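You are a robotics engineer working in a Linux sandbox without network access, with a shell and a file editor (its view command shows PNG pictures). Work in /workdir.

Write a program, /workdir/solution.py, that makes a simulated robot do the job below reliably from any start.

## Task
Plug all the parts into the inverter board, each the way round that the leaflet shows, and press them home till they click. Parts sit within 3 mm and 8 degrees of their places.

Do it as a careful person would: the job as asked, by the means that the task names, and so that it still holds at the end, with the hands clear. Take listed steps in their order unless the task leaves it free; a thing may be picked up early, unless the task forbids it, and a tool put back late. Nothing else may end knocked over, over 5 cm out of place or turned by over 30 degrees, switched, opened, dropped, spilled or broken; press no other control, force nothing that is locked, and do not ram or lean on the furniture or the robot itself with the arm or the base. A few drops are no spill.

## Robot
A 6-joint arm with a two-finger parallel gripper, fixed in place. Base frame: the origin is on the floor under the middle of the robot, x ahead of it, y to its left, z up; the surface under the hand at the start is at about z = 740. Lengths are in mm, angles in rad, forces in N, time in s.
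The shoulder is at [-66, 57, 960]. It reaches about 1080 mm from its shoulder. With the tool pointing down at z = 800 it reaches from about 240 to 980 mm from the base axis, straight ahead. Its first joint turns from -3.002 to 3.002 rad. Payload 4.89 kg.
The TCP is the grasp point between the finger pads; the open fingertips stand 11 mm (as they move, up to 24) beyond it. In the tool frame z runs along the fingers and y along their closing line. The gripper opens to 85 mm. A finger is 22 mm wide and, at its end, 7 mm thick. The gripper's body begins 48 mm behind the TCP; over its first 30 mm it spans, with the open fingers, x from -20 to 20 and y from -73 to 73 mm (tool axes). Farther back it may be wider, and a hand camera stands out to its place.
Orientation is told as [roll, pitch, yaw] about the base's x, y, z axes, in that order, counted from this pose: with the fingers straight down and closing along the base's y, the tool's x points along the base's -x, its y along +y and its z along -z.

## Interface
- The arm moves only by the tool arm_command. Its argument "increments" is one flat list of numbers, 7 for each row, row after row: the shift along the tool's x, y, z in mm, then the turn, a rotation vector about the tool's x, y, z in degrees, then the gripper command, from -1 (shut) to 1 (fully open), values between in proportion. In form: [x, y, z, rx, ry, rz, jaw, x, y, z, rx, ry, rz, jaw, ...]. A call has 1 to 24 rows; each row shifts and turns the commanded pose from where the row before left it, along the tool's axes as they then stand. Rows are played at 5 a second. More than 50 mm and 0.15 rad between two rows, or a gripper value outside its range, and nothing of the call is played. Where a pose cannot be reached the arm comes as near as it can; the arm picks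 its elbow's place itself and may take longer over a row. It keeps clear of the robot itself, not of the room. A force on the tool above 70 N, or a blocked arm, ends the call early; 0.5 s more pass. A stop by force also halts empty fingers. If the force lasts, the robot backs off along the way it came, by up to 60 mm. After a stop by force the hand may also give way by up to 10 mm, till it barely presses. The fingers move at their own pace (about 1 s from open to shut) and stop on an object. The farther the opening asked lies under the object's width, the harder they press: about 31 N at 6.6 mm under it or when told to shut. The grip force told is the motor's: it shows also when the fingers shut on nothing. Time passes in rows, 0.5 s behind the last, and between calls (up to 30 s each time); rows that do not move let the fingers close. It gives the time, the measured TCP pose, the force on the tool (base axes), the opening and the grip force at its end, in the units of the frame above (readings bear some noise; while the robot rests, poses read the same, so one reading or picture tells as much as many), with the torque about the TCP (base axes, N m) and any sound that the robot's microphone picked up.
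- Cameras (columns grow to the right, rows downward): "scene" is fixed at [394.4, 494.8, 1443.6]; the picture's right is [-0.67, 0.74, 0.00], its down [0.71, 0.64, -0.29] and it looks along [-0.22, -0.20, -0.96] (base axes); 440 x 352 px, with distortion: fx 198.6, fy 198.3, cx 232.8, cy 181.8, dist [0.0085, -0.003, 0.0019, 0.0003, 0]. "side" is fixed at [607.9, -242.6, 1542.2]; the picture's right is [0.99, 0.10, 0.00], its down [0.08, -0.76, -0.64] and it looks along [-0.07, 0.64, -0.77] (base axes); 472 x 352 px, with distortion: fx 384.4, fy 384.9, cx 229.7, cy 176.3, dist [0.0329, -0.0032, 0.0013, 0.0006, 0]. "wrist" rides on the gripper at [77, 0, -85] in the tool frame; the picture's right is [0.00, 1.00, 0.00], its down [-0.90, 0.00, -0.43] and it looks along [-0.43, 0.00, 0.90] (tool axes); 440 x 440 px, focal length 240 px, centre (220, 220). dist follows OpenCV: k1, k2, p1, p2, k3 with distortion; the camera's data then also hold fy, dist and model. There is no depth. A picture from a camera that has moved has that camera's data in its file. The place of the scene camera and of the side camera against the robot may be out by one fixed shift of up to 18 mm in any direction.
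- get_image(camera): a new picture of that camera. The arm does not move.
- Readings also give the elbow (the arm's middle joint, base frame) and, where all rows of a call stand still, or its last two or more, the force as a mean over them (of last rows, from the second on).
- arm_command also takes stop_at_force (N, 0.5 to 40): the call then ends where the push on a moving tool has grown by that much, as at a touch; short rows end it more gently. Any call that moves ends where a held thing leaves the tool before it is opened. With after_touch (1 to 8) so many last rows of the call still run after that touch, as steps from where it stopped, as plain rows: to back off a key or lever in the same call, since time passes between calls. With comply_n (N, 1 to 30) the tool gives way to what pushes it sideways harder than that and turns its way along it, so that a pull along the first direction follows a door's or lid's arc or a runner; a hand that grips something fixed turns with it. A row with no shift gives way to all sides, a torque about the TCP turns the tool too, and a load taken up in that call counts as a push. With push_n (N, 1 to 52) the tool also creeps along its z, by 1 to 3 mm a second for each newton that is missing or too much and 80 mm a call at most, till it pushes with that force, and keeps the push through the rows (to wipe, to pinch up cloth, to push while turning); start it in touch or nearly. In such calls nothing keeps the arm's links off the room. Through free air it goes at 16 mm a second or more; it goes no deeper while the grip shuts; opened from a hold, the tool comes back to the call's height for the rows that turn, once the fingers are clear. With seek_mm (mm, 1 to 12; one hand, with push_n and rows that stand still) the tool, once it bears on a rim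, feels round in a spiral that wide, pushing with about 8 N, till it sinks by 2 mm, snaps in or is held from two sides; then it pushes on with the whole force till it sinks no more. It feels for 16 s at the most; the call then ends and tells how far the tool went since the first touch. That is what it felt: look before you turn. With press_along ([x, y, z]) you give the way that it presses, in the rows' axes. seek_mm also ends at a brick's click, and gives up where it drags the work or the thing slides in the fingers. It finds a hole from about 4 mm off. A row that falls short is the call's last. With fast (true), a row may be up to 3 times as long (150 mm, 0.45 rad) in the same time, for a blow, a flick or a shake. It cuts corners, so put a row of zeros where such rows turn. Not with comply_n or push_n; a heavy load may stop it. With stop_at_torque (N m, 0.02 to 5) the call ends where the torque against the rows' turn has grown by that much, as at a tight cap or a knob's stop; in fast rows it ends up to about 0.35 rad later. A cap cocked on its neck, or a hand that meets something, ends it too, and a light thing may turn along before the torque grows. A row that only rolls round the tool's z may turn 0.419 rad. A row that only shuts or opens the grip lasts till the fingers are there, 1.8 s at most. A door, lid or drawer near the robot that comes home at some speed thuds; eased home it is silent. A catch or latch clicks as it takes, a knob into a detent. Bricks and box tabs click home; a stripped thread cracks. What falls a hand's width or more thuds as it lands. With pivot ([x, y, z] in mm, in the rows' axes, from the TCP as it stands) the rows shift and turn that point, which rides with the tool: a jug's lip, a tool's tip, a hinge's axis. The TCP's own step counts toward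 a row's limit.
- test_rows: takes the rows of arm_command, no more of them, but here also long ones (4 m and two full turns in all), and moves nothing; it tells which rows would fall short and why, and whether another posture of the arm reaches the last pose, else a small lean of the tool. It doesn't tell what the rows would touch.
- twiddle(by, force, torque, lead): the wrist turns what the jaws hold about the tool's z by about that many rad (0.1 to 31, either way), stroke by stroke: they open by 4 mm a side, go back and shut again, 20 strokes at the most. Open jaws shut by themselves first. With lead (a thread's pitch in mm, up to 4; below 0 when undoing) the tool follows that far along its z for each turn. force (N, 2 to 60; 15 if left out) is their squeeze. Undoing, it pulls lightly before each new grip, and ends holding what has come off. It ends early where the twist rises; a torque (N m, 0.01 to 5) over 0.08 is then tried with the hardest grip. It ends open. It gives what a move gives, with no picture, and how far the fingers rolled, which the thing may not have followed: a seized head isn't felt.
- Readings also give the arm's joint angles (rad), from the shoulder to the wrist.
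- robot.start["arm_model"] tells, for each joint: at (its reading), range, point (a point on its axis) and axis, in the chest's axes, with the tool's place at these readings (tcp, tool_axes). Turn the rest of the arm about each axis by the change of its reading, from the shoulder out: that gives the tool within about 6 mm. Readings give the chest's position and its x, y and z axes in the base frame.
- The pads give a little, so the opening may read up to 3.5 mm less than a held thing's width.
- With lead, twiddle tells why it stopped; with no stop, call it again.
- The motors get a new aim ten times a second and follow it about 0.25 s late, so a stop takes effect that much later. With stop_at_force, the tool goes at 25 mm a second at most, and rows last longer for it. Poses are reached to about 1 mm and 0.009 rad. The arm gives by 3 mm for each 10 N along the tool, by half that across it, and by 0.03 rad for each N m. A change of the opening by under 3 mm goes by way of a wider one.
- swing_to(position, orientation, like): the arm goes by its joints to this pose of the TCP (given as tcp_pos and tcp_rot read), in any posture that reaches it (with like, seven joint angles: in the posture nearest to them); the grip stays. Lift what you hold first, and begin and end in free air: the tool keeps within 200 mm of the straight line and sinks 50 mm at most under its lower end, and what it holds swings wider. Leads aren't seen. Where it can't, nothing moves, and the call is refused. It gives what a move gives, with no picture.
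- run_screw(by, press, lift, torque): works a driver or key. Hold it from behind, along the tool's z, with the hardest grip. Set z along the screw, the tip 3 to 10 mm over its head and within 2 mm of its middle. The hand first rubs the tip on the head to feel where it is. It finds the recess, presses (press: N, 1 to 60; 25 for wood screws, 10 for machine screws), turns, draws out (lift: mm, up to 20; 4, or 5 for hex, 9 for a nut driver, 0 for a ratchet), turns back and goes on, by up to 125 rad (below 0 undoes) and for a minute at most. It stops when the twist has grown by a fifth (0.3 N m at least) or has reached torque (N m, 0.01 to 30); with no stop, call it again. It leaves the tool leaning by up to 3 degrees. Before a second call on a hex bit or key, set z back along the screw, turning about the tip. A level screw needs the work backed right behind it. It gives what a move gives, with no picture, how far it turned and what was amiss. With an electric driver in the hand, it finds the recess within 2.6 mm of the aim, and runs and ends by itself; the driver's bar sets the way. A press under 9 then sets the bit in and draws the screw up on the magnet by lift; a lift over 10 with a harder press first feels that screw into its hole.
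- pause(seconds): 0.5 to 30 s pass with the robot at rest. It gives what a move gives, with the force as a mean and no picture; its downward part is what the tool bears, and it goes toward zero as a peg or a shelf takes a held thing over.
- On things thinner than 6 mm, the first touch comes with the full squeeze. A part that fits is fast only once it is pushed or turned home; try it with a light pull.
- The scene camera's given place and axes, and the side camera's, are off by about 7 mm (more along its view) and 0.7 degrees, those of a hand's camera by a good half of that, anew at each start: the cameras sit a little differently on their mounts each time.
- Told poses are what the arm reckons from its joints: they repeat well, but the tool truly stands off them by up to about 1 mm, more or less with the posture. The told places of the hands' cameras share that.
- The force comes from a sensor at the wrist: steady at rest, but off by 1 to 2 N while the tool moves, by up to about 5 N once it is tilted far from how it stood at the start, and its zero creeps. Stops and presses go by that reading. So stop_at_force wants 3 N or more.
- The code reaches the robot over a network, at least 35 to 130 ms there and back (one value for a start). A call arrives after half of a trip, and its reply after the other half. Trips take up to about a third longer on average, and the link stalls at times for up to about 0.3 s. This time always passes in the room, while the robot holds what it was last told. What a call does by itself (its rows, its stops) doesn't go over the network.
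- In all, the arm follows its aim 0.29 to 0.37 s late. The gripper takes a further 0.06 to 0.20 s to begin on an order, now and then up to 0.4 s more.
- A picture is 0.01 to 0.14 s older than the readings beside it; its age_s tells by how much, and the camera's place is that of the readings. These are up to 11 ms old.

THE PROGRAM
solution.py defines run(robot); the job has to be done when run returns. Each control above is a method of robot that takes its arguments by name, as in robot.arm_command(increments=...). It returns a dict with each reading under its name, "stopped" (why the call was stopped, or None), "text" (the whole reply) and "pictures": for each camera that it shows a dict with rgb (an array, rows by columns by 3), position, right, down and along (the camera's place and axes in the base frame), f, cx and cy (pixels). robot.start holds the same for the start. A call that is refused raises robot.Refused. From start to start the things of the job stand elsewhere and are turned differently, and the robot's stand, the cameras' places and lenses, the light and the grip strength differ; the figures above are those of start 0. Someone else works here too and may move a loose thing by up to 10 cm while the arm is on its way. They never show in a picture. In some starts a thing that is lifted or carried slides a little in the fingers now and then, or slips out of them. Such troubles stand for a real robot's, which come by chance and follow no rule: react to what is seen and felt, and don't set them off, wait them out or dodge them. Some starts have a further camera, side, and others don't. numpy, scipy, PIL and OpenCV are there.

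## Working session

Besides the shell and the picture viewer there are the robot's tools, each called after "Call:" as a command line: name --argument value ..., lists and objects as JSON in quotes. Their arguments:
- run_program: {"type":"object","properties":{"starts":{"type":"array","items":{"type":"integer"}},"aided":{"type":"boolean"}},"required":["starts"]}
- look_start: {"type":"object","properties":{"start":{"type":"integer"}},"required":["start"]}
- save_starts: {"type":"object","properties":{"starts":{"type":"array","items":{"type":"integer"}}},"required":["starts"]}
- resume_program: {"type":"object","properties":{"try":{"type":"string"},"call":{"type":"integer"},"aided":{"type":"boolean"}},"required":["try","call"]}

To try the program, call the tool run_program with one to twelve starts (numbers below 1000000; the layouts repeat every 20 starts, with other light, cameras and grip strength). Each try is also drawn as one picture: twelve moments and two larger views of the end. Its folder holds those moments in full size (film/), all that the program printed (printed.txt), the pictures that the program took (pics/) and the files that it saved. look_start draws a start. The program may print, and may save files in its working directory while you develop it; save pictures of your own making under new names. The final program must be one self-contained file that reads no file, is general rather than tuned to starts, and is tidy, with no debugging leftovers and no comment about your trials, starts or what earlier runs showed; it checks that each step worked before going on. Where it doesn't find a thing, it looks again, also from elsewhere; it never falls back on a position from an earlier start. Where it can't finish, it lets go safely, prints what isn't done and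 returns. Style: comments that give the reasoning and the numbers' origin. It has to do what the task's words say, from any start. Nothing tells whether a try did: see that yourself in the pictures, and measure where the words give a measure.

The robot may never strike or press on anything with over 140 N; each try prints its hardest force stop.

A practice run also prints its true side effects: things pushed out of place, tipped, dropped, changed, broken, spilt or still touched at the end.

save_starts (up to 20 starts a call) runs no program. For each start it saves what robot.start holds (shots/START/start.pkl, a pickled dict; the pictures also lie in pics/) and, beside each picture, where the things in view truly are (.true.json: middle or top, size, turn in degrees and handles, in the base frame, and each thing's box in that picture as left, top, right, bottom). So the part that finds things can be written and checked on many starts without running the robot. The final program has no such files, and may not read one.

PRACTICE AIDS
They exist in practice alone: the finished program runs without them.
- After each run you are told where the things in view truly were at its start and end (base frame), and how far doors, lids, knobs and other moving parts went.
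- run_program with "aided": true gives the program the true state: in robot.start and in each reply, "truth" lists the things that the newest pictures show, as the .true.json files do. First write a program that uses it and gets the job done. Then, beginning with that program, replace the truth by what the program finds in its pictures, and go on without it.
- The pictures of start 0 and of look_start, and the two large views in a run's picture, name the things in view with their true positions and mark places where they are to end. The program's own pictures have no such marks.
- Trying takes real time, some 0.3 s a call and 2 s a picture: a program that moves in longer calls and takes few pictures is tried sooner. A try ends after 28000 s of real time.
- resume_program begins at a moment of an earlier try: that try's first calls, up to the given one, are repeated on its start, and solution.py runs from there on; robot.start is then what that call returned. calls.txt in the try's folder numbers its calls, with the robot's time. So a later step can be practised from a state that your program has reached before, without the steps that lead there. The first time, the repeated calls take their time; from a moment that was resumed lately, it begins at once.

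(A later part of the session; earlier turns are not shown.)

```bash
cd /workdir && cat src/f_board.py src/g_parts.py
```

```text
# ======================================================================================
# Finding the board, and calibrating the wrist camera on it
# ======================================================================================

TABLE_HEIGHT = 740.0


def rough_features(rgb, valid, pixel):
    """Darkness and greenness against the surroundings, which light and colour cast leave alone."""
    logs = np.log(rgb.astype(np.float32) + 12)
    raw = np.dstack([-logs.mean(2), 4 * (logs[..., 1] - logs[..., 0])]) * valid[..., None]
    around = cv2.GaussianBlur(raw, (0, 0), 110 / pixel)
    around /= cv2.GaussianBlur(valid, (0, 0), 110 / pixel)[..., None] + 1e-3
    return np.clip(cv2.GaussianBlur(raw - around * valid[..., None], (0, 0), 1), -0.7, 0.7)


def from_above(picture, middle, half, pixel):
    """The features of a picture of any camera, as seen straight down on the mat's level."""
    steps = np.arange(-round(half / pixel), round(half / pixel) + 1) * pixel
    x, y = np.meshgrid(middle[0] + steps, middle[1] + steps)
    points = np.dstack([x, y, np.full(x.shape, TABLE_HEIGHT + 20)]) - picture["position"]
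    local = points @ np.array([picture["right"], picture["down"], picture["along"]]).T
    slant = local[..., :2] / np.maximum(local[..., 2:], 1)
    # The fixed cameras' distortion stays under two pixels, which does not matter here.
    pixels = slant * picture["f"] + (picture["cx"], picture["cy"])
    clear = np.ones(picture["rgb"].shape[:2], np.float32)
    if "dist" not in picture:
        clear -= View(picture, FULL_OPENING, Calibration()).hand
    valid = (sample(clear, pixels, cv2.BORDER_CONSTANT) > 0.99).astype(np.float32)
    return rough_features(sample(picture["rgb"], pixels), valid, pixel)


def board_template(pixel):
    """The features of the mat with the board and the nests, centred on the board."""
    count = round(700 / pixel)
    x, y = np.meshgrid(*[np.arange(-count, count + 1) * pixel] * 2)
    rgb = np.full((*x.shape, 3), (125, 150, 135), np.float32)
    colours = {"mat": (150, 150, 150), "pcb": (50, 90, 65), "black": (45, 45, 45)}
    for prism in MAT_SHAPE.solids[:1] + BOARD.solids:
        if prism.paint in colours:
            low, high = prism.outline.min(0), prism.outline.max(0)
            rgb[(x > low[0]) & (x < high[0]) & (y > low[1]) & (y < high[1])] = colours[prism.paint]
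    features = rough_features(rgb, np.ones(x.shape, np.float32), pixel)
    left, right, front, back = (count + round(edge / pixel) for edge in (-440, 440, -165, 250))
    return features[front:back, left:right], (count - left, count - front)


def board_roughly(pictures, middle, half, pixel, headings):
    """The board's likeliest pose in a square about a point, and how well it matches (up to 1)."""
    seen = sum(from_above(picture, middle, half, pixel) for picture in pictures)
    template, origin = board_template(pixel)
    centre, best = (len(seen) - 1) / 2, (-1.0, pose())
    for degrees in headings:
        turned = cv2.warpAffine(seen, cv2.getRotationMatrix2D((centre, centre), degrees, 1), seen.shape[:2])
        # A floor under the contrast keeps blank stretches from matching by chance.
        energy = cv2.matchTemplate((turned ** 2).sum(2), np.ones(template.shape[:2], np.float32), cv2.TM_CCORR)
        own = (template ** 2).sum()
        match = cv2.matchTemplate(turned, template, cv2.TM_CCORR) / np.sqrt(own * np.maximum(energy, 0.3 * own))
        _, peak, _, corner = cv2.minMaxLoc(match)
        if peak > best[0]:
            R = turn(Z, degrees)
            offset = R @ np.r_[(np.add(corner, origin) - centre) * pixel, 0]
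            best = peak, pose(R, offset + (middle[0], middle[1], TABLE_HEIGHT + MAT_THICKNESS))
    return best[1], best[0]


def upper_edges():
    """The board's and the nests' top edges; the lower ones drown in shadows and print."""
    shape = Shape(BOARD.prisms, 4.0)
    shape.edges = shape.edges[shape.edges[:, 11] > 0.5]
    return shape


BOARD_EDGES = upper_edges()


def likeliest_move(view, points, directions, slack):
    """The level move, of up to slack mm, that lays the edge points on the most steps in colour."""
    rate = view.pixel_rate(points)
    across = unit(np.einsum("nij,nj->ni", rate, directions))[:, ::-1] * [1, -1]
    offsets = np.arange(-30, 30.01, 0.5)
    profile = sample(view.plain_tones, view.project(points)[:, None] + offsets[:, None] * across[:, None])
    size = steps_in(profile, 4)[1]
    clear = size ** 2 / (size ** 2 + 9)
    rate, middle = np.einsum("ni,nij->nj", across, rate), points.mean(0)
    slopes = np.c_[rate[:, :2], np.cross(points - middle, rate)[:, 2]]
    shifts = np.linspace(-slack, slack, 21)
    moves = np.array(list(itertools.product(shifts, shifts, np.linspace(-slack, slack, 9) / 500)))
    index = np.clip(np.round(2 * moves @ slopes.T).astype(int) + clear.shape[1] // 2, 0, clear.shape[1] - 1)
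    x, y, angle = moves[clear[np.arange(len(points)), index].sum(1).argmax()]
    return twisted(pose(), np.array([x, y, 0, 0, 0, angle]), middle)


def calibrate(views, calibration, slacks):
    """Fits the board's pose and the camera's mount to the views; tells the share of edges met.

    There is a round for each slack: how far (mm) a view may be from agreeing with the rest.
    What is known beforehand: the table is level, and the mount is out by a few mm and about
    half a degree. Turned and tilted views tell the mount's error from the board's.
    """
    firmness = np.r_[[1e-3] * 3, [2e6] * 2, 10, [0.3] * 3, [3e4] * 3]
    for slack in slacks:
        normal, pull, met, count = np.diag(firmness), np.zeros(12), 0, 1
        pull[3:5] = firmness[3:5] * np.cross(Z, calibration.board[2, :3])[:2]
        pull[6:] = -firmness[6:] * twist_between(pose(), calibration.mount_error)
        for view in views:
            points, directions, _ = visible_edges(view, BOARD_EDGES, pose(), view.shows)
            if len(points) < 40:
                continue
            moved = place(likeliest_move(view, points, directions, slack), points) if slack else points
            rate, off, clear = find_edges(view, view.plain_tones, moved, directions, 3 if slack else 2)
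            weights = clear / (1 + (off / (1.2 if slack else 0.6)) ** 2) ** 2
            met, count = met + ((np.abs(off) < 0.7) & (clear > 0.5)).sum(), count + len(off)
            off = off + (rate * (moved - points)).sum(1)
            own_rate = rate @ view.axes.T
            slopes = np.c_[rate, np.cross(points, rate), -own_rate, -np.cross(view.local(points), own_rate)]
            normal += slopes.T @ (slopes * weights[:, None])
            pull += slopes.T @ (weights * off)
        step = np.linalg.solve(normal, pull)
        calibration.board = calibration.board @ twisted(pose(), step[:6], np.zeros(3))
        calibration.mount_error = calibration.mount_error @ twisted(pose(), step[6:], np.zeros(3))
        for view in views:
            view.settle()
    return met / count


def balance_colours(views, calibration):
    """Sets the gains that make the mat read 150, 150, 150."""
    points = np.array([(x, y, 0.0) for x in range(-380, 380, 9) for y in range(-105, 240, 9)
                       if abs(x) > 170 or y > 130])
    colours = []
    for view in views:
        pixels = np.round(view.project(points[view.shows(points)])).astype(int)
        colours.append(view.rgb[pixels[:, 1], pixels[:, 0]])
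    colours = np.vstack(colours) + 0.5
    brightness = colours.mean(1)
    lit = colours[brightness > np.percentile(brightness, 25)]
    tint = np.median(lit / lit.mean(1, keepdims=True), axis=0)
    calibration.gain = (150 / np.median(brightness) / tint).astype(np.float32)

# ======================================================================================
# Finding parts in the views, and which way round they are
# ======================================================================================

# Rounds of a search: poses kept, tries for each, their spread in mm and degrees, skin spacing.
WIDE_SEARCH = [(400, 14, 7, 6, 5.0), (90, 16, 5, 8, 5.0), (40, 30, 4, 9, 5.0), (20, 40, 3, 8, 3.5)]
NEAR_SEARCH = [(12, 50, 2, 6, 3.5), (8, 60, 1.5, 4, 3.5), (6, 60, 1, 3, 2.0), (4, 60, 0.7, 2, 2.0)]
SLIDE_SEARCH = [(12, 60, 5, 12, 3.5), (6, 60, 2.5, 6, 2.0), (3, 60, 1, 3, 2.0)]


def floor_under(points):
    """The height of the table, the mat or the board under points."""
    x, y = points[..., 0], points[..., 1]
    on_mat = (x > MAT[0][0]) & (x < MAT[0][1]) & (y > MAT[1][0]) & (y < MAT[1][1])
    return np.where((np.abs(x) < 135) & (np.abs(y) < 85), PCB_TOP, np.where(on_mat, 0, -MAT_THICKNESS))


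def on_table(points):
    """Whether points are over the table, clear of its rim, and no higher than a part can lie."""
    low, high = np.transpose([*TABLE, (-70, 150)])
    return ((points > low + 30) & (points < high - 30)).all(-1)


def resting(shape, R, point):
    """The pose of a shape that is turned by R and set down with its middle over a point."""
    T = pose(R, point - R @ shape.middle)
    corners = place(T, shape.corners)
    return shifted(T, Z * (floor_under(corners) - corners[:, 2]).max())


def other_ways(kind, T):
    """Poses in which a part fills much the same space as at T, but another way round."""
    quarter = [turn(Z, degrees) for degrees in range(0, 360, 30 if kind.round else 90)]
    ups = [np.eye(3), turn(X, 180)] + ([] if kind.round else [turn(a, d) for a in (X, Y) for d in (90, -90)])
    # The body is what the eye goes by, not the pins.
    middle = Z * kind.height / 2
    return np.array([T @ pose(up @ R, middle - up @ R @ middle) for up in ups for R in quarter])


def same_way(kind, A, B):
    return any(apart(A, twin)[1] < 35 for twin in both_ways([B], kind.reversible))


def both_ways(poses, allowed=True):
    return [T @ twin for T in poses for twin in (pose(), pose(turn(Z, 180)))[:1 + allowed]]


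def stands_in(T, holders, mm, degrees):
    """The one of these poses that T is as near to as that, if any."""
    return next((holder for holder in holders if np.linalg.norm((T - holder)[:3, 3]) < mm and
                 apart(T, holder)[1] < degrees), None)


class Sight:
    """What several views show round one point, beyond the known things."""

    def __init__(self, views, known, point, rng, radius=70, held=False):
        self.evidence = [Evidence(view, known, point, radius, held) for view in views
                         if view.shows(point[None], past_hand=False)[0]]
        self.point, self.rng = point, rng

    def score(self, shape, poses, spacing=2.0):
        return sum((e.score(shape, poses, spacing) for e in self.evidence), np.zeros(len(poses)))

    def support(self, shape, T):
        """The pixels of a shape at T that are in sight, the share that fit, and their mean score."""
        seen, fitting, gain = sum((e.tally(shape, T) for e in self.evidence), np.zeros(3))
        return seen, fitting / max(seen, 1), gain / max(seen, 1)

    def against(self, shape, T):
        """Whether enough of a shape at T is in sight, and hardly any of it fits."""
        seen, fitting, gain = self.support(shape, T)
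        return seen > 200 and fitting + gain < 0.4

    def denies(self, shape, T):
        """Whether the views show clearly that a shape is neither at T nor close to it."""
        return (self.against(shape, T) and
                self.against(shape, self.climb(shape, np.array([T] * 12), SLIDE_SEARCH)[0]))

    def merits(self, kind, poses, edges_met=0):
        """Rates the ways round, in pixels.

        Scores within 3 % of the best are as good, and so are edges within 6 %: then the marks
        decide. A part that fills the space over a nest or a socket most likely stands in it.
        """
        scores, seen = self.score(kind.shape, poses), self.support(kind.shape, poses[0])[0]
        marks = [sum(e.marks_met(kind, T) for e in self.evidence) for T in poses]
        standing = np.array([stands_in(T, both_ways(kind.nests + kind.seats), 6, 12) is not None for T in poses])
        return (marks - 0.5 * np.maximum(scores.max() - 0.03 * abs(scores.max()) - scores, 0) +
                seen * (0.08 * standing - 0.3 * np.maximum(np.max(edges_met) - 0.06 - edges_met, 0)))

    def climb(self, shape, poses, rounds, freedom=np.eye(6)):
        """Jolts each pose at random and keeps what scores better. The best come first.

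        freedom projects the jolts onto the moves that the part is free to make.
        """
        for keep, tries, shift, degrees, spacing in rounds:
            poses = poses[:keep]
            twists = self.rng.normal(size=(len(poses), tries, 6)) * np.repeat([shift, np.radians(degrees)], 3)
            twists = twists @ freedom * np.linspace(0, 1, tries)[:, None]
            turns = Rotation.from_rotvec(twists[..., 3:].reshape(-1, 3)).as_matrix().reshape(-1, tries, 3, 3)
            tried = np.repeat(poses[:, None], tries, axis=1)
            middles = tried[..., :3, :3] @ shape.middle + tried[..., :3, 3] + twists[..., :3]
            tried[..., :3, :3] = turns @ tried[..., :3, :3]
            tried[..., :3, 3] = middles - tried[..., :3, :3] @ shape.middle
            scores = self.score(shape, tried.reshape(-1, 4, 4), spacing).reshape(-1, tries)
            poses = tried[np.arange(len(poses)), scores.argmax(1)][np.argsort(-scores.max(1))]
        return poses

    def sharpen(self, shape, T, belief=None, reaches=(4, 3, 2, 2, 1.5)):
        """Fits a shape's edges to those in the views.

        belief: a pose known beforehand and its firmness (inverse covariance of a twist about
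        the shape's middle). Returns the pose, the doubt of its rim in mm, the share of edges met.
        """
        expected, firmness = belief or (T, np.diag(np.repeat([2.0, np.radians(6)], 3) ** -2))
        for reach in reaches:
            middle = place(T, shape.middle)
            normal, pull = firmness.copy(), firmness @ twist_between(T, expected, shape.middle)
            met, count = 0, 1
            for evidence in self.evidence:
                view = evidence.view
                points, directions, lengths = visible_edges(view, shape, T, evidence.shows)
                if len(points) < 5:
                    continue
                rate, off, clear = find_edges(view, view.tones, points, directions, reach)
                slopes = np.c_[rate, np.cross(points - middle, rate)]
                # An edge is good to half a pixel, and its errors go together over some 8 mm.
                weights = clear / (1 + (off / (0.4 * reach)) ** 2) ** 2 * (lengths / 8) / 0.5 ** 2
                normal += slopes.T @ (slopes * weights[:, None])
                pull += slopes.T @ (weights * off)
                met, count = met + (lengths * clear * (np.abs(off) < 0.8)).sum(), count + lengths.sum()
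            T = twisted(T, np.linalg.solve(normal, pull), middle)
        lever = np.repeat([1, 0.7 * shape.radius], 3)
        doubt = np.linalg.eigvalsh(normal / np.outer(lever, lever))[0] ** -0.5
        return T, doubt, met / count


class Fit:
    """A part's best pose in a sight, and how far it can be trusted.

    The search starts from the hints, and from every way in which the part may rest there.
    """

    def __init__(self, kind, sight, hints=()):
        shape = kind.shape
        seeds = [*hints, *[T for T in kind.nests + kind.seats
                           if np.linalg.norm((T[:3, 3] - sight.point)[:2]) < 25]] * 3
        seeds += [resting(shape, turn(Z, yaw) @ R, sight.point) for yaw in range(0, 360, 15) for R in kind.rests]
        best = sight.climb(shape, np.array(seeds), WIDE_SEARCH + NEAR_SEARCH)[0]
        rivals = other_ways(kind, sight.sharpen(shape, best)[0])
        rivals = sight.climb(shape, rivals, [(24, 30, 2, 4, 3.5), (24, 30, 1, 2, 3.5)])
        fits = []
        for T in [best, *rivals[np.argsort(-sight.merits(kind, rivals))]]:
            if len(fits) < 4 and not any(same_way(kind, T, other) for other, *_ in fits):
                fits.append(sight.sharpen(shape, T))
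        merits = sight.merits(kind, np.array([fit[0] for fit in fits]), np.array([fit[2] for fit in fits]))
        first, *others = np.argsort(-merits)
        self.pose, self.doubt, self.edges_met = fits[first]
        second = next((i for i in others if not same_way(kind, self.pose, fits[i][0])), first)
        self.rival, self.lead = fits[second][0], merits[first] - merits[second]
        self.seen, self.fitting, self.gain = sight.support(shape, self.pose)
        # True parts come to 1.1 to 2.4 in this sum; shadows, nests and print stay under 1.1.
        # Any large dark thing fits a dark part's paint, but meets under a quarter of its edges.
        self.strength = ((self.fitting + self.gain + self.edges_met) * (self.gain > 0.1) *
                         (self.edges_met > 0.25) * on_table(place(self.pose, shape.middle)))
        # A shape that is mostly hidden fits too easily. From any side it shows an eighth of its skin.
        whole = shape.skin(2.0)[0][:, 6].sum() / 8 * sum(e.view.scale_at(sight.point) ** 2 for e in sight.evidence)
        self.strength *= min(1, self.seen / max(0.5 * whole, 150))


def telling(kind, A, B, toward):
    """How well two poses of a part can be told apart from each direction (0 to 1).

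    It goes by the patches of one that have nothing of their paint near them in the other.
    """
    skin, seen = kind.shape.skin(2.0)[0], np.zeros(len(toward))
    patches = [np.c_[place(T, skin[:, :3]), 100 * skin[:, 7]] for T in (A, B)]
    for T, own, others in zip((A, B), patches, patches[::-1]):
        lone = skin[KDTree(others).query(own)[0] > 2.5]
        seen += np.maximum(toward @ T[:3, :3] @ lone[:, 3:6].T - 0.15, 0) @ lone[:, 6]
    return seen / (seen.max() + 1)


def likely_places(kind, views, known, count):
    """Where on the table the views agree in showing the part's paint, unaccounted for."""
    x, y = np.meshgrid(np.arange(*TABLE[0], 5.0), np.arange(*TABLE[1], 5.0))
    points = np.dstack([x, y, x])
    points[..., 2] = floor_under(points) + 14
    votes, weights = np.zeros(x.shape), np.zeros(x.shape)
    for view in views:
        evidence, blur = Evidence(view, known), 6 * view.f / view.eye[2]
        maps = np.dstack([np.maximum(evidence.gain[PAINT[kind.paint]], 0), evidence.open]).astype(np.float32)
        found = sample(cv2.GaussianBlur(maps, (0, 0), blur), view.project(points), cv2.BORDER_CONSTANT)
        # From afar, or at a flat angle, a view tells less.
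        weight = np.maximum(unit(view.eye - points)[..., 2], 0) ** 3 * (view.local(points)[..., 2] > 30)
        votes, weights = votes + weight * found[..., 0], weights + weight * found[..., 1]
    votes *= on_table(points) / (weights + 0.4)
    for _ in range(count):
        index = np.unravel_index(votes.argmax(), votes.shape)
        if votes[index] < 0.04:
            return
        yield points[index]
        votes[np.linalg.norm(points - points[index], axis=2) < 28] = 0


def held_pose(kind, view, known, expected, rng):
    """The pose of a part in the hand, from one view. None if the view shows no such part.

    The pads fix all but a slide and a turn in their own plane, and a round part's roll. One view
    tells distance poorly, so the fit is tied to the expected pose unless the view is against it.
    """
    shape, (x, y, z) = kind.shape, view.tool[:3, :3].T
    sight = Sight([view], known, place(expected, shape.middle), rng, held=True)
    moves = np.array([np.r_[x, 0, 0, 0], np.r_[z, 0, 0, 0], np.r_[0, 0, 0, y],
                      np.r_[0, 0, 0, expected[:3, 2] * kind.round]])
    leeway = moves * np.array([1.5, 1.5, np.radians(3), np.radians(6)])[:, None]
    firmness = np.linalg.inv(leeway.T @ leeway + np.diag(np.repeat([0.6, np.radians(0.7)], 3) ** 2))
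    if sight.against(shape, expected):
        expected = sight.climb(shape, np.array([expected] * 12), SLIDE_SEARCH, moves.T @ moves)[0]
    # Edges catch only from close by: so also start from beside a card's thin edge, and from where
    # a slide would take it. The farther that is, the better it has to fit.
    starts = np.array([0 * y, 0.7 * y, -0.7 * y, -3.5 * Z, 3.5 * z, -7 * Z, 7 * z])
    ties, handicaps = (0, 0, 0, 0, 0, 0.6, 0.6), (0, 0.03, 0.03, 0.08, 0.08, 0.13, 0.13)
    fits = [sight.sharpen(shape, shifted(expected, by), (shifted(expected, tie * by), firmness))
            for by, tie in zip(starts, ties)]
    poses, edges_met = np.array([fit[0] for fit in fits]), np.array([fit[2] for fit in fits])
    merits = edges_met + sight.score(shape, poses) / max(sight.support(shape, expected)[0], 600)
    T = poses[np.argmax(merits - handicaps)]
    log('    held', twist_between(expected, T, shape.middle) @ np.kron(np.diag([1, 57.3]), view.tool[:3, :3]), merits, np.array(sight.support(shape, T)))
    return None if sight.denies(shape, T) else T


def board_shift(view, things, point):
    """How far the board round a point shows in a view from where it is reckoned to be.

    The arm's told poses are out by a millimetre or so that changes with its posture.
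    """
    def shows(points):
        seen = view.shows(points)
        for shape, T in things:
            seen &= ~shape.hides(place(inverse(T), points), place(inverse(T), view.eye))
        return seen

    points, directions, lengths = visible_edges(view, BOARD_EDGES, pose(), shows)
    nearness = lengths / 8 * np.exp(-(np.linalg.norm(points - point, axis=1) / 90) ** 2)
    shift = np.zeros(3)
    for reach in (4, 3, 2, 2) if len(points) else ():
        rate, off, clear = find_edges(view, view.plain_tones, points + shift, directions, reach)
        weights = nearness * clear / (1 + (off / (0.4 * reach)) ** 2) ** 2 / 0.7 ** 2
        shift += np.linalg.solve(rate.T @ (rate * weights[:, None]) + np.eye(3), rate.T @ (weights * off) - shift)
    return shift
```

```bash
cd /workdir && cat src/h_arm.py src/i_room.py
```

```text
# ======================================================================================
# Driving the arm
# ======================================================================================

ROW_LENGTH, ROW_TURN, ROWS_A_CALL = 46.0, 8.2, 24  # just under the robot's limits; mm, degrees


class Trouble(Exception):
    """A step did not work. The job looks again and tries anew."""


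def rows_between(A, B, length=ROW_LENGTH):
    """Poses on the straight way from A to B, with B but without A."""
    distance, angle = apart(A, B)
    count = max(1, math.ceil(max(distance / length, angle / ROW_TURN)))
    return [between(A, B, (i + 1) / count) for i in range(count)]


class Arm:
    """Takes and tells poses in the board's frame.

    The robot adds each row to the pose it was last told, which it does not tell back, and from
    which the tool may lag by a millimetre of friction or more under load. So that pose is kept
    here, as the aim.
    """

    def __init__(self, robot, calibration):
        self.robot, self.calibration, self.clicked = robot, calibration, False
        self.note(robot.start)
        self.commanded, self.opening = self.measured, min(self.width, FULL_OPENING)

    def note(self, reply):
        R = Rotation.from_euler("xyz", reply["tcp_rot"]).as_matrix() @ TOOL_DOWN
        self.measured, self.width = pose(R, reply["tcp_pos"]), reply["gripper_width"]
        self.base_force = np.array(reply["ft_force"], float)
        self.time, self.text = reply["t"], reply["text"]
        self.clicked |= "snap" in str(reply.get("heard"))

    @property
    def tool(self):
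        return inverse(self.calibration.board) @ self.measured

    @property
    def aim(self):
        return inverse(self.calibration.board) @ self.commanded

    @property
    def force(self):
        return self.base_force @ self.calibration.board[:3, :3]

    def play(self, poses, **options):
        """Runs through the poses, one a row. Tells why the robot stopped early, or None."""
        jaw = float(np.clip(2 * self.opening / FULL_OPENING - 1, -1, 1))
        for first in range(0, len(poses), ROWS_A_CALL):
            rows, last = [], self.commanded
            for T in poses[first:first + ROWS_A_CALL]:
                T = self.calibration.board @ T
                step, last = inverse(last) @ T, T
                rows += [*step[:3, 3].tolist(), *np.degrees(rotvec(step[:3, :3])).tolist(), jaw]
            try:
                reply = self.robot.arm_command(increments=rows, **options)
            except self.robot.Refused as refusal:
                raise Trouble(f"the robot refused a move ({refusal})") from refusal
            self.note(reply)
            self.commanded = last
            if reply["stopped"] or "push_n" in options:
                # The robot has chosen its own place. A turn that was done still stands.
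                turned = apart(last, self.measured)[1] < 1.5
                self.commanded = pose((last if turned else self.measured)[:3, :3], self.measured[:3, 3])
                return reply["stopped"]
        return None

    def travel(self, poses):
        """Runs through free air, and comes to rest so that a picture can be taken."""
        way = [self.aim, *poses]
        stopped = self.play([*poses, poses[-1], poses[-1]])
        distance, angle = apart(self.commanded, self.measured)
        # At rest in free air the tool shows where the aim truly is, but for friction.
        self.commanded = between(self.commanded, self.measured, 1 if distance > 2 or angle > 1 else 0.3)
        if stopped:
            raise Trouble(f"the arm was stopped ({stopped})")
        if distance > 8 or angle > 4:
            # The robot keeps clear of itself and may be in a corner now. The way it came is open.
            back = way[np.argmin([sum(apart(T, self.tool)) for T in way])::-1]
            self.play(rows_between(self.aim, back[0]) + back)
            raise Trouble("the arm fell short of its goal")

    def move(self, T, length=ROW_LENGTH):
        self.travel(rows_between(self.aim, T, length))

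    def feel_toward(self, T, force, speed):
        """Goes straight toward T, at speed mm a second, till it feels the force. True if it did."""
        poses = rows_between(self.aim, T, speed / 5)
        stopped = self.play([*poses, T], stop_at_force=force)
        if stopped and "as much as was asked" not in stopped:
            raise Trouble(f"the arm stopped ({stopped})")
        return stopped is not None

    def aim_for(self, T, tool):
        """The aim that takes the tool, now seen at tool, to T in spite of the joints' friction.

        About half of the lag that friction has left stays over a small move.
        """
        return shifted(T, np.clip((self.aim[:3, 3] - tool[:3, 3]) / 2, -1, 1))

    def set_opening(self, opening):
        self.opening = opening
        self.play([self.aim])

    def picture(self, camera="wrist"):
        reply = self.robot.get_image(camera=camera)
        self.clicked |= "snap" in str(reply.get("heard"))
        return reply["pictures"][camera]

    def view(self):
        return View(self.picture(), self.width, self.calibration)


# ======================================================================================
# Keeping clear of things: routes and viewpoints
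# ======================================================================================

BERTH = 12.0  # kept on the way, where the arm lags and cuts corners by a few mm
GROUND = Blocks(GROUND_SHAPES)
COLUMN = Shape([Prism(circle(90, *SHOULDER[:2]), 0, SHOULDER[2] + 90, "any", smooth=True)])
# Loose parts may be anywhere by now. None is taller than this, so all sideways moves pass over it.
CLUTTER = Blocks([(TABLE_SHAPE, pose(None, 58 * Z))])
# The same for a part that is not accounted for, and may lie on the board.
ON_BOARD = Shape([box(span(280), span(180), (0, 105), "any")])


class Room:
    """The bench with the given things on it, [(shape, pose), ...].

    mishaps: tool poses at which a step has failed.
    """

    def __init__(self, calibration, things, mishaps=()):
        self.board, self.base, self.mishaps = calibration.board, inverse(calibration.board), mishaps
        self.things = Blocks([*FIXTURES, (COLUMN, self.base), *things])

    def joints(self, T):
        return joints_for(self.board @ T)

    def mishaps_at(self, T):
        return sum(np.less(apart(T, other), (30, 25)).all() for other in self.mishaps)

    def gaps(self, poses, opening, load=None, ground=GROUND):
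        """The least gap to the things, and to the ground, of the robot at these poses.

        load: points of a held part in the tool's frame. Out of reach counts as no gap at all.
        """
        hand = hand_balls(round(opening))
        # Only the fingers' shape is known closely; the rest gets a margin, the arm a larger one.
        hand = hand + np.outer(np.arange(len(hand)) >= 2 * len(FINGER), (0, 0, 0, 2))
        if load is not None:
            hand = np.vstack([hand, np.c_[load, np.ones(len(load))]])
        everything = []
        for T in poses:
            q = self.joints(T)
            if q is None:
                return -99.0, -99.0
            arm = arm_balls(q)
            everything += [np.c_[place(T, hand[:, :3]), hand[:, 3]],
                           np.c_[place(self.base, arm[:, :3]), arm[:, 3] + 8]]
        everything = np.vstack(everything)
        return tuple(blocks.gaps(everything[:, :3], everything[:, 3], 2 * BERTH).min()
                     for blocks in (self.things, ground))

    def glides(self, A, B, length):
        """Ways from A to B: the tool turns as the joints would; it goes straight, or as they would."""
        first, last = self.joints(A), self.joints(B)
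        if first is None or last is None:
            yield rows_between(A, B, length)
            return
        for straight in (True, False):
            count = len(rows_between(A, B, length))
            while True:
                shares = np.linspace(0, 1, count + 1)
                poses = [self.base @ chain(first + share * (last - first))[0] for share in shares]
                if straight:
                    poses = [pose(T[:3, :3], between(A, B, share)[:3, 3]) for T, share in zip(poses, shares)]
                excess = (np.array([apart(*pair) for pair in itertools.pairwise(poses)]) /
                          (length, ROW_TURN)).max()
                if excess <= 1.001:
                    break
                count = math.ceil(count * excess)
            joints = [self.joints(T) for T in poses]
            if all(q is not None for q in joints) and np.abs(np.diff(joints, axis=0)).max() < 0.4:
                yield poses[1:]

    def leg(self, A, B, opening, load, upright=None):
        """Rows of a clear way from A to B, or None. An upright leg gives its lower end."""
        ground, berth, length = CLUTTER, BERTH, ROW_LENGTH
        if upright is not None:
            # Close to its end the way can be no wider than that is.
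            ground, berth, length = GROUND, min(BERTH, min(self.gaps([upright], opening, load)) - 1.5), 25
        for poses in self.glides(A, B, length):
            halfway = [between(a, b, 0.5) for a, b in zip([A, *poses], poses)]
            if min(self.gaps(poses + halfway, opening, load, ground)) >= berth:
                return poses
        return None

    def raised(self, T, height, opening, load=None):
        """T lifted till the hand and its load are that high, and drawn in till it is in reach."""
        hand = hand_balls(round(opening))
        lowest = (place(T, hand[:, :3])[:, 2] - hand[:, 3]).min()
        if load is not None:
            lowest = min(lowest, place(T, load)[:, 2].min())
        inward = unit((place(self.base, SHOULDER) - T[:3, 3]) * (1, 1, 0))
        for drawn in (0, 15, 30, 60, 100, 150, -30, -60, -100):
            lifted = shifted(T, max(height - lowest, 0) * Z + drawn * inward)
            if self.joints(lifted) is not None:
                return lifted
        return T

    def route(self, start, goal, opening, load=None):
        """Rows from start to goal, no higher than they need be; None if no way is found."""
        if min(self.gaps([goal], opening, load)) < 1:
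            return None
        direct = self.leg(start, goal, opening, load)
        if direct:
            return direct
        for height in (70, 100, 125, 160, 220, 320):
            up, over = (self.raised(T, height, opening, load) for T in (start, goal))
            legs = [self.leg(start, up, opening, load, start), self.leg(up, over, opening, load),
                    self.leg(over, goal, opening, load, goal)]
            if all(legs):
                # A row of rest at each corner keeps the arm from cutting it.
                return [*legs[0], up, *legs[1], over, *legs[2]]
        return None

    def hidden_share(self, points, eye):
        """The share of the points that things hide from an eye."""
        rays = points[:, None] + np.arange(8, 130, 4)[:, None] * unit(eye - points)[:, None]
        return (self.things.gaps(rays.reshape(-1, 3), 0, 1).reshape(len(points), -1) < 1).any(1).mean()

    def viewpoints(self, tool, point, distances, merit, rng, count=1500):
        """Tool poses from which the open hand's camera sees a point, the better ones first.

        merit rates the tool's axes and the directions from the point to the camera; the time to
        get there from tool, and a leaning hand, count against it.
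        """
        yaws = np.where(rng.random(count) < 0.5, heading(tool[:3, 1]) - 90 + rng.normal(0, 15, count),
                        rng.uniform(0, 360, count))
        leans = rng.normal(0, 1, (count, 3)) * (1, 1, 0) * rng.uniform(0, 0.45, (count, 1))
        axes = (Rotation.from_rotvec(leans) * Rotation.from_rotvec(np.outer(np.radians(yaws), Z))).as_matrix()
        axes = axes @ TOOL_DOWN
        # The point goes into the picture's upper half, or between the open fingers.
        slants = np.where(rng.random((count, 1)) < 0.75, rng.uniform((-0.4, -0.5), (0.4, -0.05), (count, 2)),
                          rng.uniform((-0.06, -0.05), (0.06, 0.25), (count, 2)))
        toward = -np.einsum("nij,nj->ni", axes @ MOUNT[:3, :3], unit(np.c_[slants, np.ones(count)]))
        eyes = point + toward * rng.uniform(*distances, (count, 1))
        places = eyes - axes @ MOUNT[:3, 3]
        rows = np.maximum(np.linalg.norm(places - tool[:3, 3], axis=1) / ROW_LENGTH,
                          angles_to(axes, tool[:3, :3]) / ROW_TURN)
        merits = merit(axes, toward) - 0.015 * rows - 0.3 * (leans ** 2).sum(1)
        around = point + 10 * ball_of_directions(14)[:7]
        for i in np.argsort(-merits):
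            T = pose(axes[i], places[i])
            # The fingers must be free to shut there, too.
            if (all(min(self.gaps([T], opening, None, CLUTTER)) > BERTH for opening in (FULL_OPENING, 40, 0))
                    and self.hidden_share(around, eyes[i]) < 0.3):
                yield T


def angles_to(axes, R):
    """Degrees between each of several rotations and one more."""
    return np.degrees(np.arccos(np.clip((np.einsum("nij,ij->n", axes, R) - 1) / 2, -1, 1)))


def novelty(toward, point, views):
    """Merit of directions to look from: aslant by about 30 degrees, and unlike those before."""
    merit = -((np.degrees(np.arccos(toward[:, 2])) - 32) / 35) ** 2
    earlier = [unit(view.eye - point) for view in views if view.shows(point[None])[0]]
    if earlier:
        nearest = np.degrees(np.arccos(np.clip(toward @ np.transpose(earlier), -1, 1))).min(1)
        merit += 1.5 * np.minimum(nearest / 55, 1)
    return merit
```

```bash
cd /workdir && cat src/j_grasps.py
```

```text
# ======================================================================================
# Choosing how to hold a part, and where to take it
#
# A hold is the tool's pose in the part's frame. The same hold has to suit the place where the
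# part is and the place where it goes: a part that lies on its side is taken with the hand
# leaning one way and plugged in with it leaning the other. Costs are in arbitrary units.
# ======================================================================================

SLACKS = (6.0, 4.0, 2.5)  # how far each open pad may stand off the part, the widest first
LEAST_GAP = 1.2  # about what the arm and the pictures together may be out by
MOST_LEAN = 63.0  # beyond this the wrist comes too near the table
EASY, DETOUR = 4.0, 3.0  # the costs of an easy move, and of setting a part down and taking it again


class Way:
    """A bearing of the hand on a part: its axes, its opening, the TCP's places and their costs."""

    def __init__(self, axes, width, places, costs):
        self.axes, self.width, self.places, self.costs = axes, width, places, costs


def way_to_hold(kind, axes, closing, xs, ys, zs, grip_cost, frame=pose()):
    """Rates each place of the pads on the gripped faces by the patch that they would bear on."""
    low, high = np.transpose([xs, ys, zs])
    middle, width = (low + high) / 2, (high - low) @ closing
    spreads = [np.linspace(-size / 2, size / 2, math.ceil(size / 1.2) + 1) for size in (high - low) * (1 - closing)]
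    face = np.array(list(itertools.product(*spreads))) @ axes
    body = (place(inverse(frame), kind.shape.skin(1.2)[0][:, :3]) - middle) @ axes
    proud = body[np.abs(body[:, 1]) > width / 2 + 0.6]

    def inset(points, x, tip):
        return np.min([PAD_WIDTH / 2 - np.abs(points[:, 0] - x), tip - points[:, 2],
                       points[:, 2] - tip + PAD_LENGTH], axis=0)

    places, costs = [], []
    for x, depth in itertools.product(range(-12, 13, 3), (3, 4.2, 5.4, 6.6, 8, 10, 12, 14.5, 17, 20, 23)):
        tip = face[:, 2].min() + depth
        insets = inset(face, x, tip)
        # The pads must not meet a wider stretch of the part, nor the part reach the links.
        if insets.max() < 2.4 or (inset(proud, x, tip) > -LEAST_GAP).any() or tip - body[:, 2].min() > 42:
            continue
        patch = face[insets > 1]
        spread = np.sqrt(patch.var(0).sum()) + 0.3
        # A push from a patch that is not over the pins would turn the part between the pads.
        lever = np.linalg.norm(place(frame, middle + axes @ patch.mean(0))[:2] * (1 - closing[:2]))
        places.append(place(frame, middle + axes @ (x, 0, tip - fingertip(width))))
        costs.append(grip_cost + 5 / insets.max() + (5 + lever) / spread + depth / 30)
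    return Way(frame[:3, :3] @ axes, width, np.array(places), np.array(costs))


@functools.lru_cache(maxsize=None)
def ways_to_hold(kind):
    ways = []
    for grip, degrees in itertools.product(kind.grips, range(0, 360, 15)):
        closing = grip[0]
        z = turn(closing, degrees) @ np.roll(closing, 1)
        way = way_to_hold(kind, np.array([np.cross(closing, z), closing, z]).T, *grip)
        if len(way.places):
            for spin in [turn(Z, roll) for roll in range(0, 360, 15 if kind.round else 360)]:
                ways += [Way(spin @ way.axes * flip, way.width, way.places @ spin.T, way.costs)
                         for flip in ((1, 1, 1), (-1, -1, 1))]
    return ways


def stand_off(kind, T, tool, width):
    """The tool's pose from which open fingers slide down along their pads onto a part at T."""
    up = unit(Z - tool[2, 1] * tool[:3, 1])
    lowest = place(tool, hand_balls(round(width))[:2 * len(FINGER), :3])[:, 2].min()
    return shifted(tool, up * (place(T, kind.shape.corners)[:, 2].max() + 12 - lowest) / up[2])


def gap_cost(gaps):
    return np.where(gaps >= LEAST_GAP, 6 / np.clip(gaps, LEAST_GAP, SLACKS[0]), np.inf)


class Stop:
    """A pose at which a part rests or is to rest, and how well the hand gets at it there.

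    use: "start", "seat", "nest" or "floor". toll: the cost of the rest of the way to a seat.
    """

    def __init__(self, room, kind, T, use, toll=0.0):
        self.room, self.kind, self.pose, self.use, self.toll = room, kind, T, use, toll
        self.own = Blocks([(kind.shape, T)])
        self.bearing_cost = functools.cache(self.bearing_cost)
        self.finger_room = functools.cache(self.finger_room)

    def bearing_cost(self, way):
        """What the hand's bearing costs.

        Against it count a lean, a camera that sees the pins' holes from a flat angle, a joint with
        no room left for lining up, and each earlier failure with much the same bearing.
        """
        tool = self.pose @ pose(way.axes, way.places[0])
        lean = np.degrees(np.arccos(np.clip(-tool[2, 2], -1, 1)))
        joints = self.room.joints(tool) if lean < MOST_LEAN else None
        if joints is None:
            return np.inf
        flatness = 1 - unit(tool[:3, :3] @ MOUNT[:3, 3])[2]
        cramped = max(1 - np.min([joints - JOINTS_LOW, JOINTS_HIGH - joints]) / 0.15, 0)
        return ((lean / 50) ** 2 + flatness * (1.5 if self.use in ("seat", "nest") else 0.3) +
                3 * cramped + 2 * self.room.mishaps_at(tool))

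    def finger_room(self, way):
        """For each of a way's places: the least gap round the fingers, at the slack that suits best."""
        axes, places = self.pose[:3, :3] @ way.axes, place(self.pose, way.places)

        def gaps(blocks, slack, far=SLACKS[0]):
            fingers = hand_balls(round(way.width + 2 * slack))[:2 * len(FINGER)]
            points = (places[:, None] + fingers[:, :3] @ axes.T).reshape(-1, 3)
            return blocks.gaps(points, np.tile(fingers[:, 3], len(places)), far).reshape(len(places), -1).min(1)

        shut = np.where(gaps(GROUND, 0, LEAST_GAP) < LEAST_GAP, 0, SLACKS[0])
        if shut.any():
            shut = np.minimum(shut, gaps(self.room.things, 0))
        room, slacks = np.zeros(len(places)), np.full(len(places), SLACKS[0])
        for slack in SLACKS:
            if (np.minimum(shut, slack) > np.maximum(room, LEAST_GAP)).any():
                opened = np.min([shut, gaps(self.room.things, slack), gaps(self.own, slack, slack)], axis=0)
                opened[gaps(GROUND, slack, LEAST_GAP) < LEAST_GAP] = 0
                slacks[opened > room], room = slack, np.maximum(room, opened)
        return room, slacks

    def clearance(self, hold, width, slack):
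        """The least gap round the whole robot, as it comes and goes with a hold."""
        tool = self.pose @ hold
        away = stand_off(self.kind, self.pose, tool, width)
        gaps = []
        for opening, end in ((width + 2 * slack, away), (width, shifted(tool, 50 * Z))):
            things, ground = self.room.gaps([tool, *rows_between(tool, end, 8)], opening)
            gaps.append(things if ground > LEAST_GAP - 0.1 else ground)
        # Higher up it has to keep the berth of a route, as from the walls.
        return min(*gaps, self.room.gaps([self.room.raised(away, 125, width)], width)[0] - BERTH)

    def hidden_share(self, hold):
        points = place(self.pose, self.kind.shape.middle + 8 * ball_of_directions(8))
        return self.room.hidden_share(points, (self.pose @ hold @ MOUNT)[:3, 3])


class Move:
    """Taking a part to a goal with a hold; slacks are those for taking it and for letting it go."""

    def __init__(self, cost=np.inf, goal=None, hold=None, width=0.0, slacks=(0, 0)):
        self.cost, self.goal, self.hold, self.width, self.slacks = cost, goal, hold, width, slacks


def best_move(start, goals, limit=np.inf):
    """The cheapest move from a stop to one of the goals; it has no goal if none is under the limit."""
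    best = Move(limit)
    ways = [way for way in ways_to_hold(start.kind) if start.bearing_cost(way) < best.cost]
    # The closer checks take time, so they go to the likeliest first and end when none can win.
    options = [(start.bearing_cost(way) + goal.bearing_cost(way) + goal.toll, way, goal)
               for way in ways for goal in goals]
    for bearings, way, goal in sorted(options, key=lambda option: option[0] + option[1].costs.min()):
        if bearings + way.costs.min() + 2 * gap_cost(SLACKS[0]) >= best.cost:
            break
        if any(bearings + (way.costs + gap_cost(stop.finger_room(way)[0])).min() + gap_cost(SLACKS[0]) >= best.cost
               for stop in (start, goal)):
            continue
        gaps, slacks = np.transpose([stop.finger_room(way) for stop in (start, goal)], (1, 2, 0))
        costs = bearings + way.costs + gap_cost(gaps).sum(1)
        for i in np.argsort(costs)[:5]:
            if costs[i] >= best.cost:
                break
            hold = pose(way.axes, way.places[i])
            clear = [stop.clearance(hold, way.width, slack) for stop, slack in zip((start, goal), slacks[i])]
            cost = (bearings + way.costs[i] + gap_cost(np.minimum(gaps[i], clear)).sum() +
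                    goal.hidden_share(hold))
            if cost < best.cost:
                best = Move(cost, goal, hold, way.width, slacks[i])
    return best


def free_spots(room, near):
    """Places on the mat with room all round, where the arm reaches well with any lean."""
    spots = np.array([(x, y, 0.0) for x in range(-350, 351, 20) for y in range(-75, 200, 20)])
    free = room.things.gaps(spots + 8 * Z, 0, 75)
    # Half-way out, the hand can lean toward the base as well as away from it.
    reach = np.linalg.norm((place(room.board, spots) - SHOULDER)[:, :2], axis=1)
    merits = free - 0.15 * np.abs(reach - 560) - 0.02 * np.linalg.norm(spots - near, axis=1)
    return spots[[i for i in np.argsort(-merits) if free[i] > 40]]


def lying_poses(kind, spot):
    """The part on its broad sides, which it won't fall off, in each of twelve headings."""
    heights = [np.ptp(kind.shape.corners @ R[2]) for R in kind.lying]
    return [resting(kind.shape, turn(Z, yaw) @ R, spot) for R, height in zip(kind.lying, heights)
            if height < min(heights) + 4 for yaw in range(0, 360, 30)]


def plan_move(room, kind, T, seats, nests):
    """The first move on the cheapest way to a seat: straight, by a nest, or by laying it down anew."""
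    start = Stop(room, kind, T, "start")
    goals = [Stop(room, kind, seat, "seat") for seat in seats]
    best = best_move(start, goals, 40)
    floor = [T for spot in free_spots(room, T[:3, 3])[:1] for T in lying_poses(kind, spot)]
    # What a way by a nest, or by the floor, costs at the least; under that it is not looked for.
    for use, poses, least in (("nest", nests, 12 + DETOUR), ("floor", floor, 13 + DETOUR)):
        stations = []
        for rest in poses:
            if best.cost <= least:
                break
            station = Stop(room, kind, rest, use)
            first = best_move(start, [station], best.cost - DETOUR - EASY)
            # A nest that can't be reached at once may yet be reached from the floor.
            before = first.cost if first.goal else 2 * EASY + DETOUR if use == "nest" else np.inf
            onward = best_move(Stop(room, kind, rest, "start"), goals, best.cost - before - DETOUR)
            if onward.goal:
                station.toll = DETOUR + onward.cost
                stations.append(station)
                if first.goal:
                    best = first
                    best.cost += station.toll
        goals = goals + stations
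    return best


def turned_poses(kind, T, spot):
    """The part at a spot, with the same side up as at T, in each of twelve headings."""
    return [resting(kind.shape, turn(Z, yaw) @ T[:3, :3], spot) for yaw in range(0, 360, 30)]


def plan_removal(room, kind, T, nests, away_from):
    """The cheapest move that gets a part out of the way: into a nest, or to a free spot."""
    spots = [spot for spot in free_spots(room, T[:3, 3]) if np.linalg.norm(spot - away_from) > 130]
    goals = [Stop(room, kind, nest, "nest") for nest in nests if np.linalg.norm(nest[:3, 3] - away_from) > 110]
    goals += [Stop(room, kind, rest, "floor", 2) for spot in spots[:1]
              for rest in lying_poses(kind, spot) + turned_poses(kind, T, spot)]
    return best_move(Stop(room, kind, T, "start"), goals)


def elbow_room(room, kind, point):
    """How much of the space round a part that lies at a point is free, from 0 to 1."""
    ring = np.array([level(degrees) for degrees in range(0, 360, 20)])
    foot = np.r_[point[:2], floor_under(point)]
    points = np.vstack([foot + ring * (kind.shape.radius + out) + up * Z for out, up in ((0, 7), (12, 7), (20, 25))])
    return np.maximum(room.things.gaps(points, 0, 6), 0).mean() / 6


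def plan_nudge(room, kind, T, rng):
    """A push with the shut fingers that slides a part to where it has more room round it.

    Gives the tool's poses at the start and at the end of the push, or None.
    """
    own, fingers = Blocks([(kind.shape, T)]), hand_balls(0)[:2 * len(FINGER)]
    skin, middle = place(T, kind.shape.skin(3.5)[0][:, :3]), place(T, kind.shape.middle)
    steps = np.arange(0, 130, 2.0)

    def swept(blocks, points, radii, along):
        """The least gap of some balls at each step along a direction."""
        moved = (points + steps[:, None, None] * along).reshape(-1, 3)
        return blocks.gaps(moved, np.resize(radii, len(moved)), 4).reshape(len(steps), -1).min(1)

    def run(clear):
        """How far it stays clear, in mm; negative if it never is."""
        return 2 * (np.argmin(np.r_[clear, False]) - 1)

    options = []
    for degrees in range(0, 360, 15):
        along = level(degrees)
        gaps = swept(room.things, skin + 2 * Z, 0, along)
        slide = min(run(gaps > min(gaps[0], 0) - 1) + 6, 70)
        for _ in range(40):
            lean, aside, share = rng.choice([0, 15, 30]), rng.uniform(-8, 8), rng.random() ** 2
            axes = turn(level(rng.uniform(0, 360)), lean) @ turn(Z, degrees + 90 * rng.integers(2)) @ TOOL_DOWN
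            tip = middle - (kind.shape.radius + 25) * along + aside * level(degrees + 90)
            tool = pose(axes, tip - fingertip(0) * axes[:, 2])
            # The fingers' lowest corner goes between the part's foot and its top.
            height = np.interp(share, (0, 1), (skin[:, 2].min() + 2, skin[:, 2].max() - 3))
            tool[2, 3] += height - place(tool, fingers[:, :3])[:, 2].min()
            balls_there = place(tool, fingers[:, :3]), fingers[:, 3]
            to_own = swept(own, *balls_there, along)
            behind = run(to_own > 2)
            if behind < 0 or to_own.min() > -2:
                continue
            gaps = np.minimum(*(swept(blocks, *balls_there, along) for blocks in (room.things, GROUND)))
            length = min(run(gaps[behind // 2:] > LEAST_GAP) - 4, slide)
            if length >= 6:
                merit = (elbow_room(room, kind, middle + length * along) + length / 400 -
                         0.05 * (share + lean / 30 + abs(aside) / 8))
                options.append((merit, shifted(tool, behind * along), (length + 4) * along))
    for _, tool, shift in sorted(options, key=lambda option: -option[0] + 0.2 * room.mishaps_at(option[1])):
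        for start in both_ways([tool]):
            end, above = shifted(start, shift), shifted(start, 60 * Z)
            rows = [*rows_between(above, start, 8), *rows_between(start, end, 8)]
            if min(*room.gaps(rows, 0), swept(own, place(start, fingers[:, :3]), fingers[:, 3], Z).min()) > 1:
                return start, end
    return None
```

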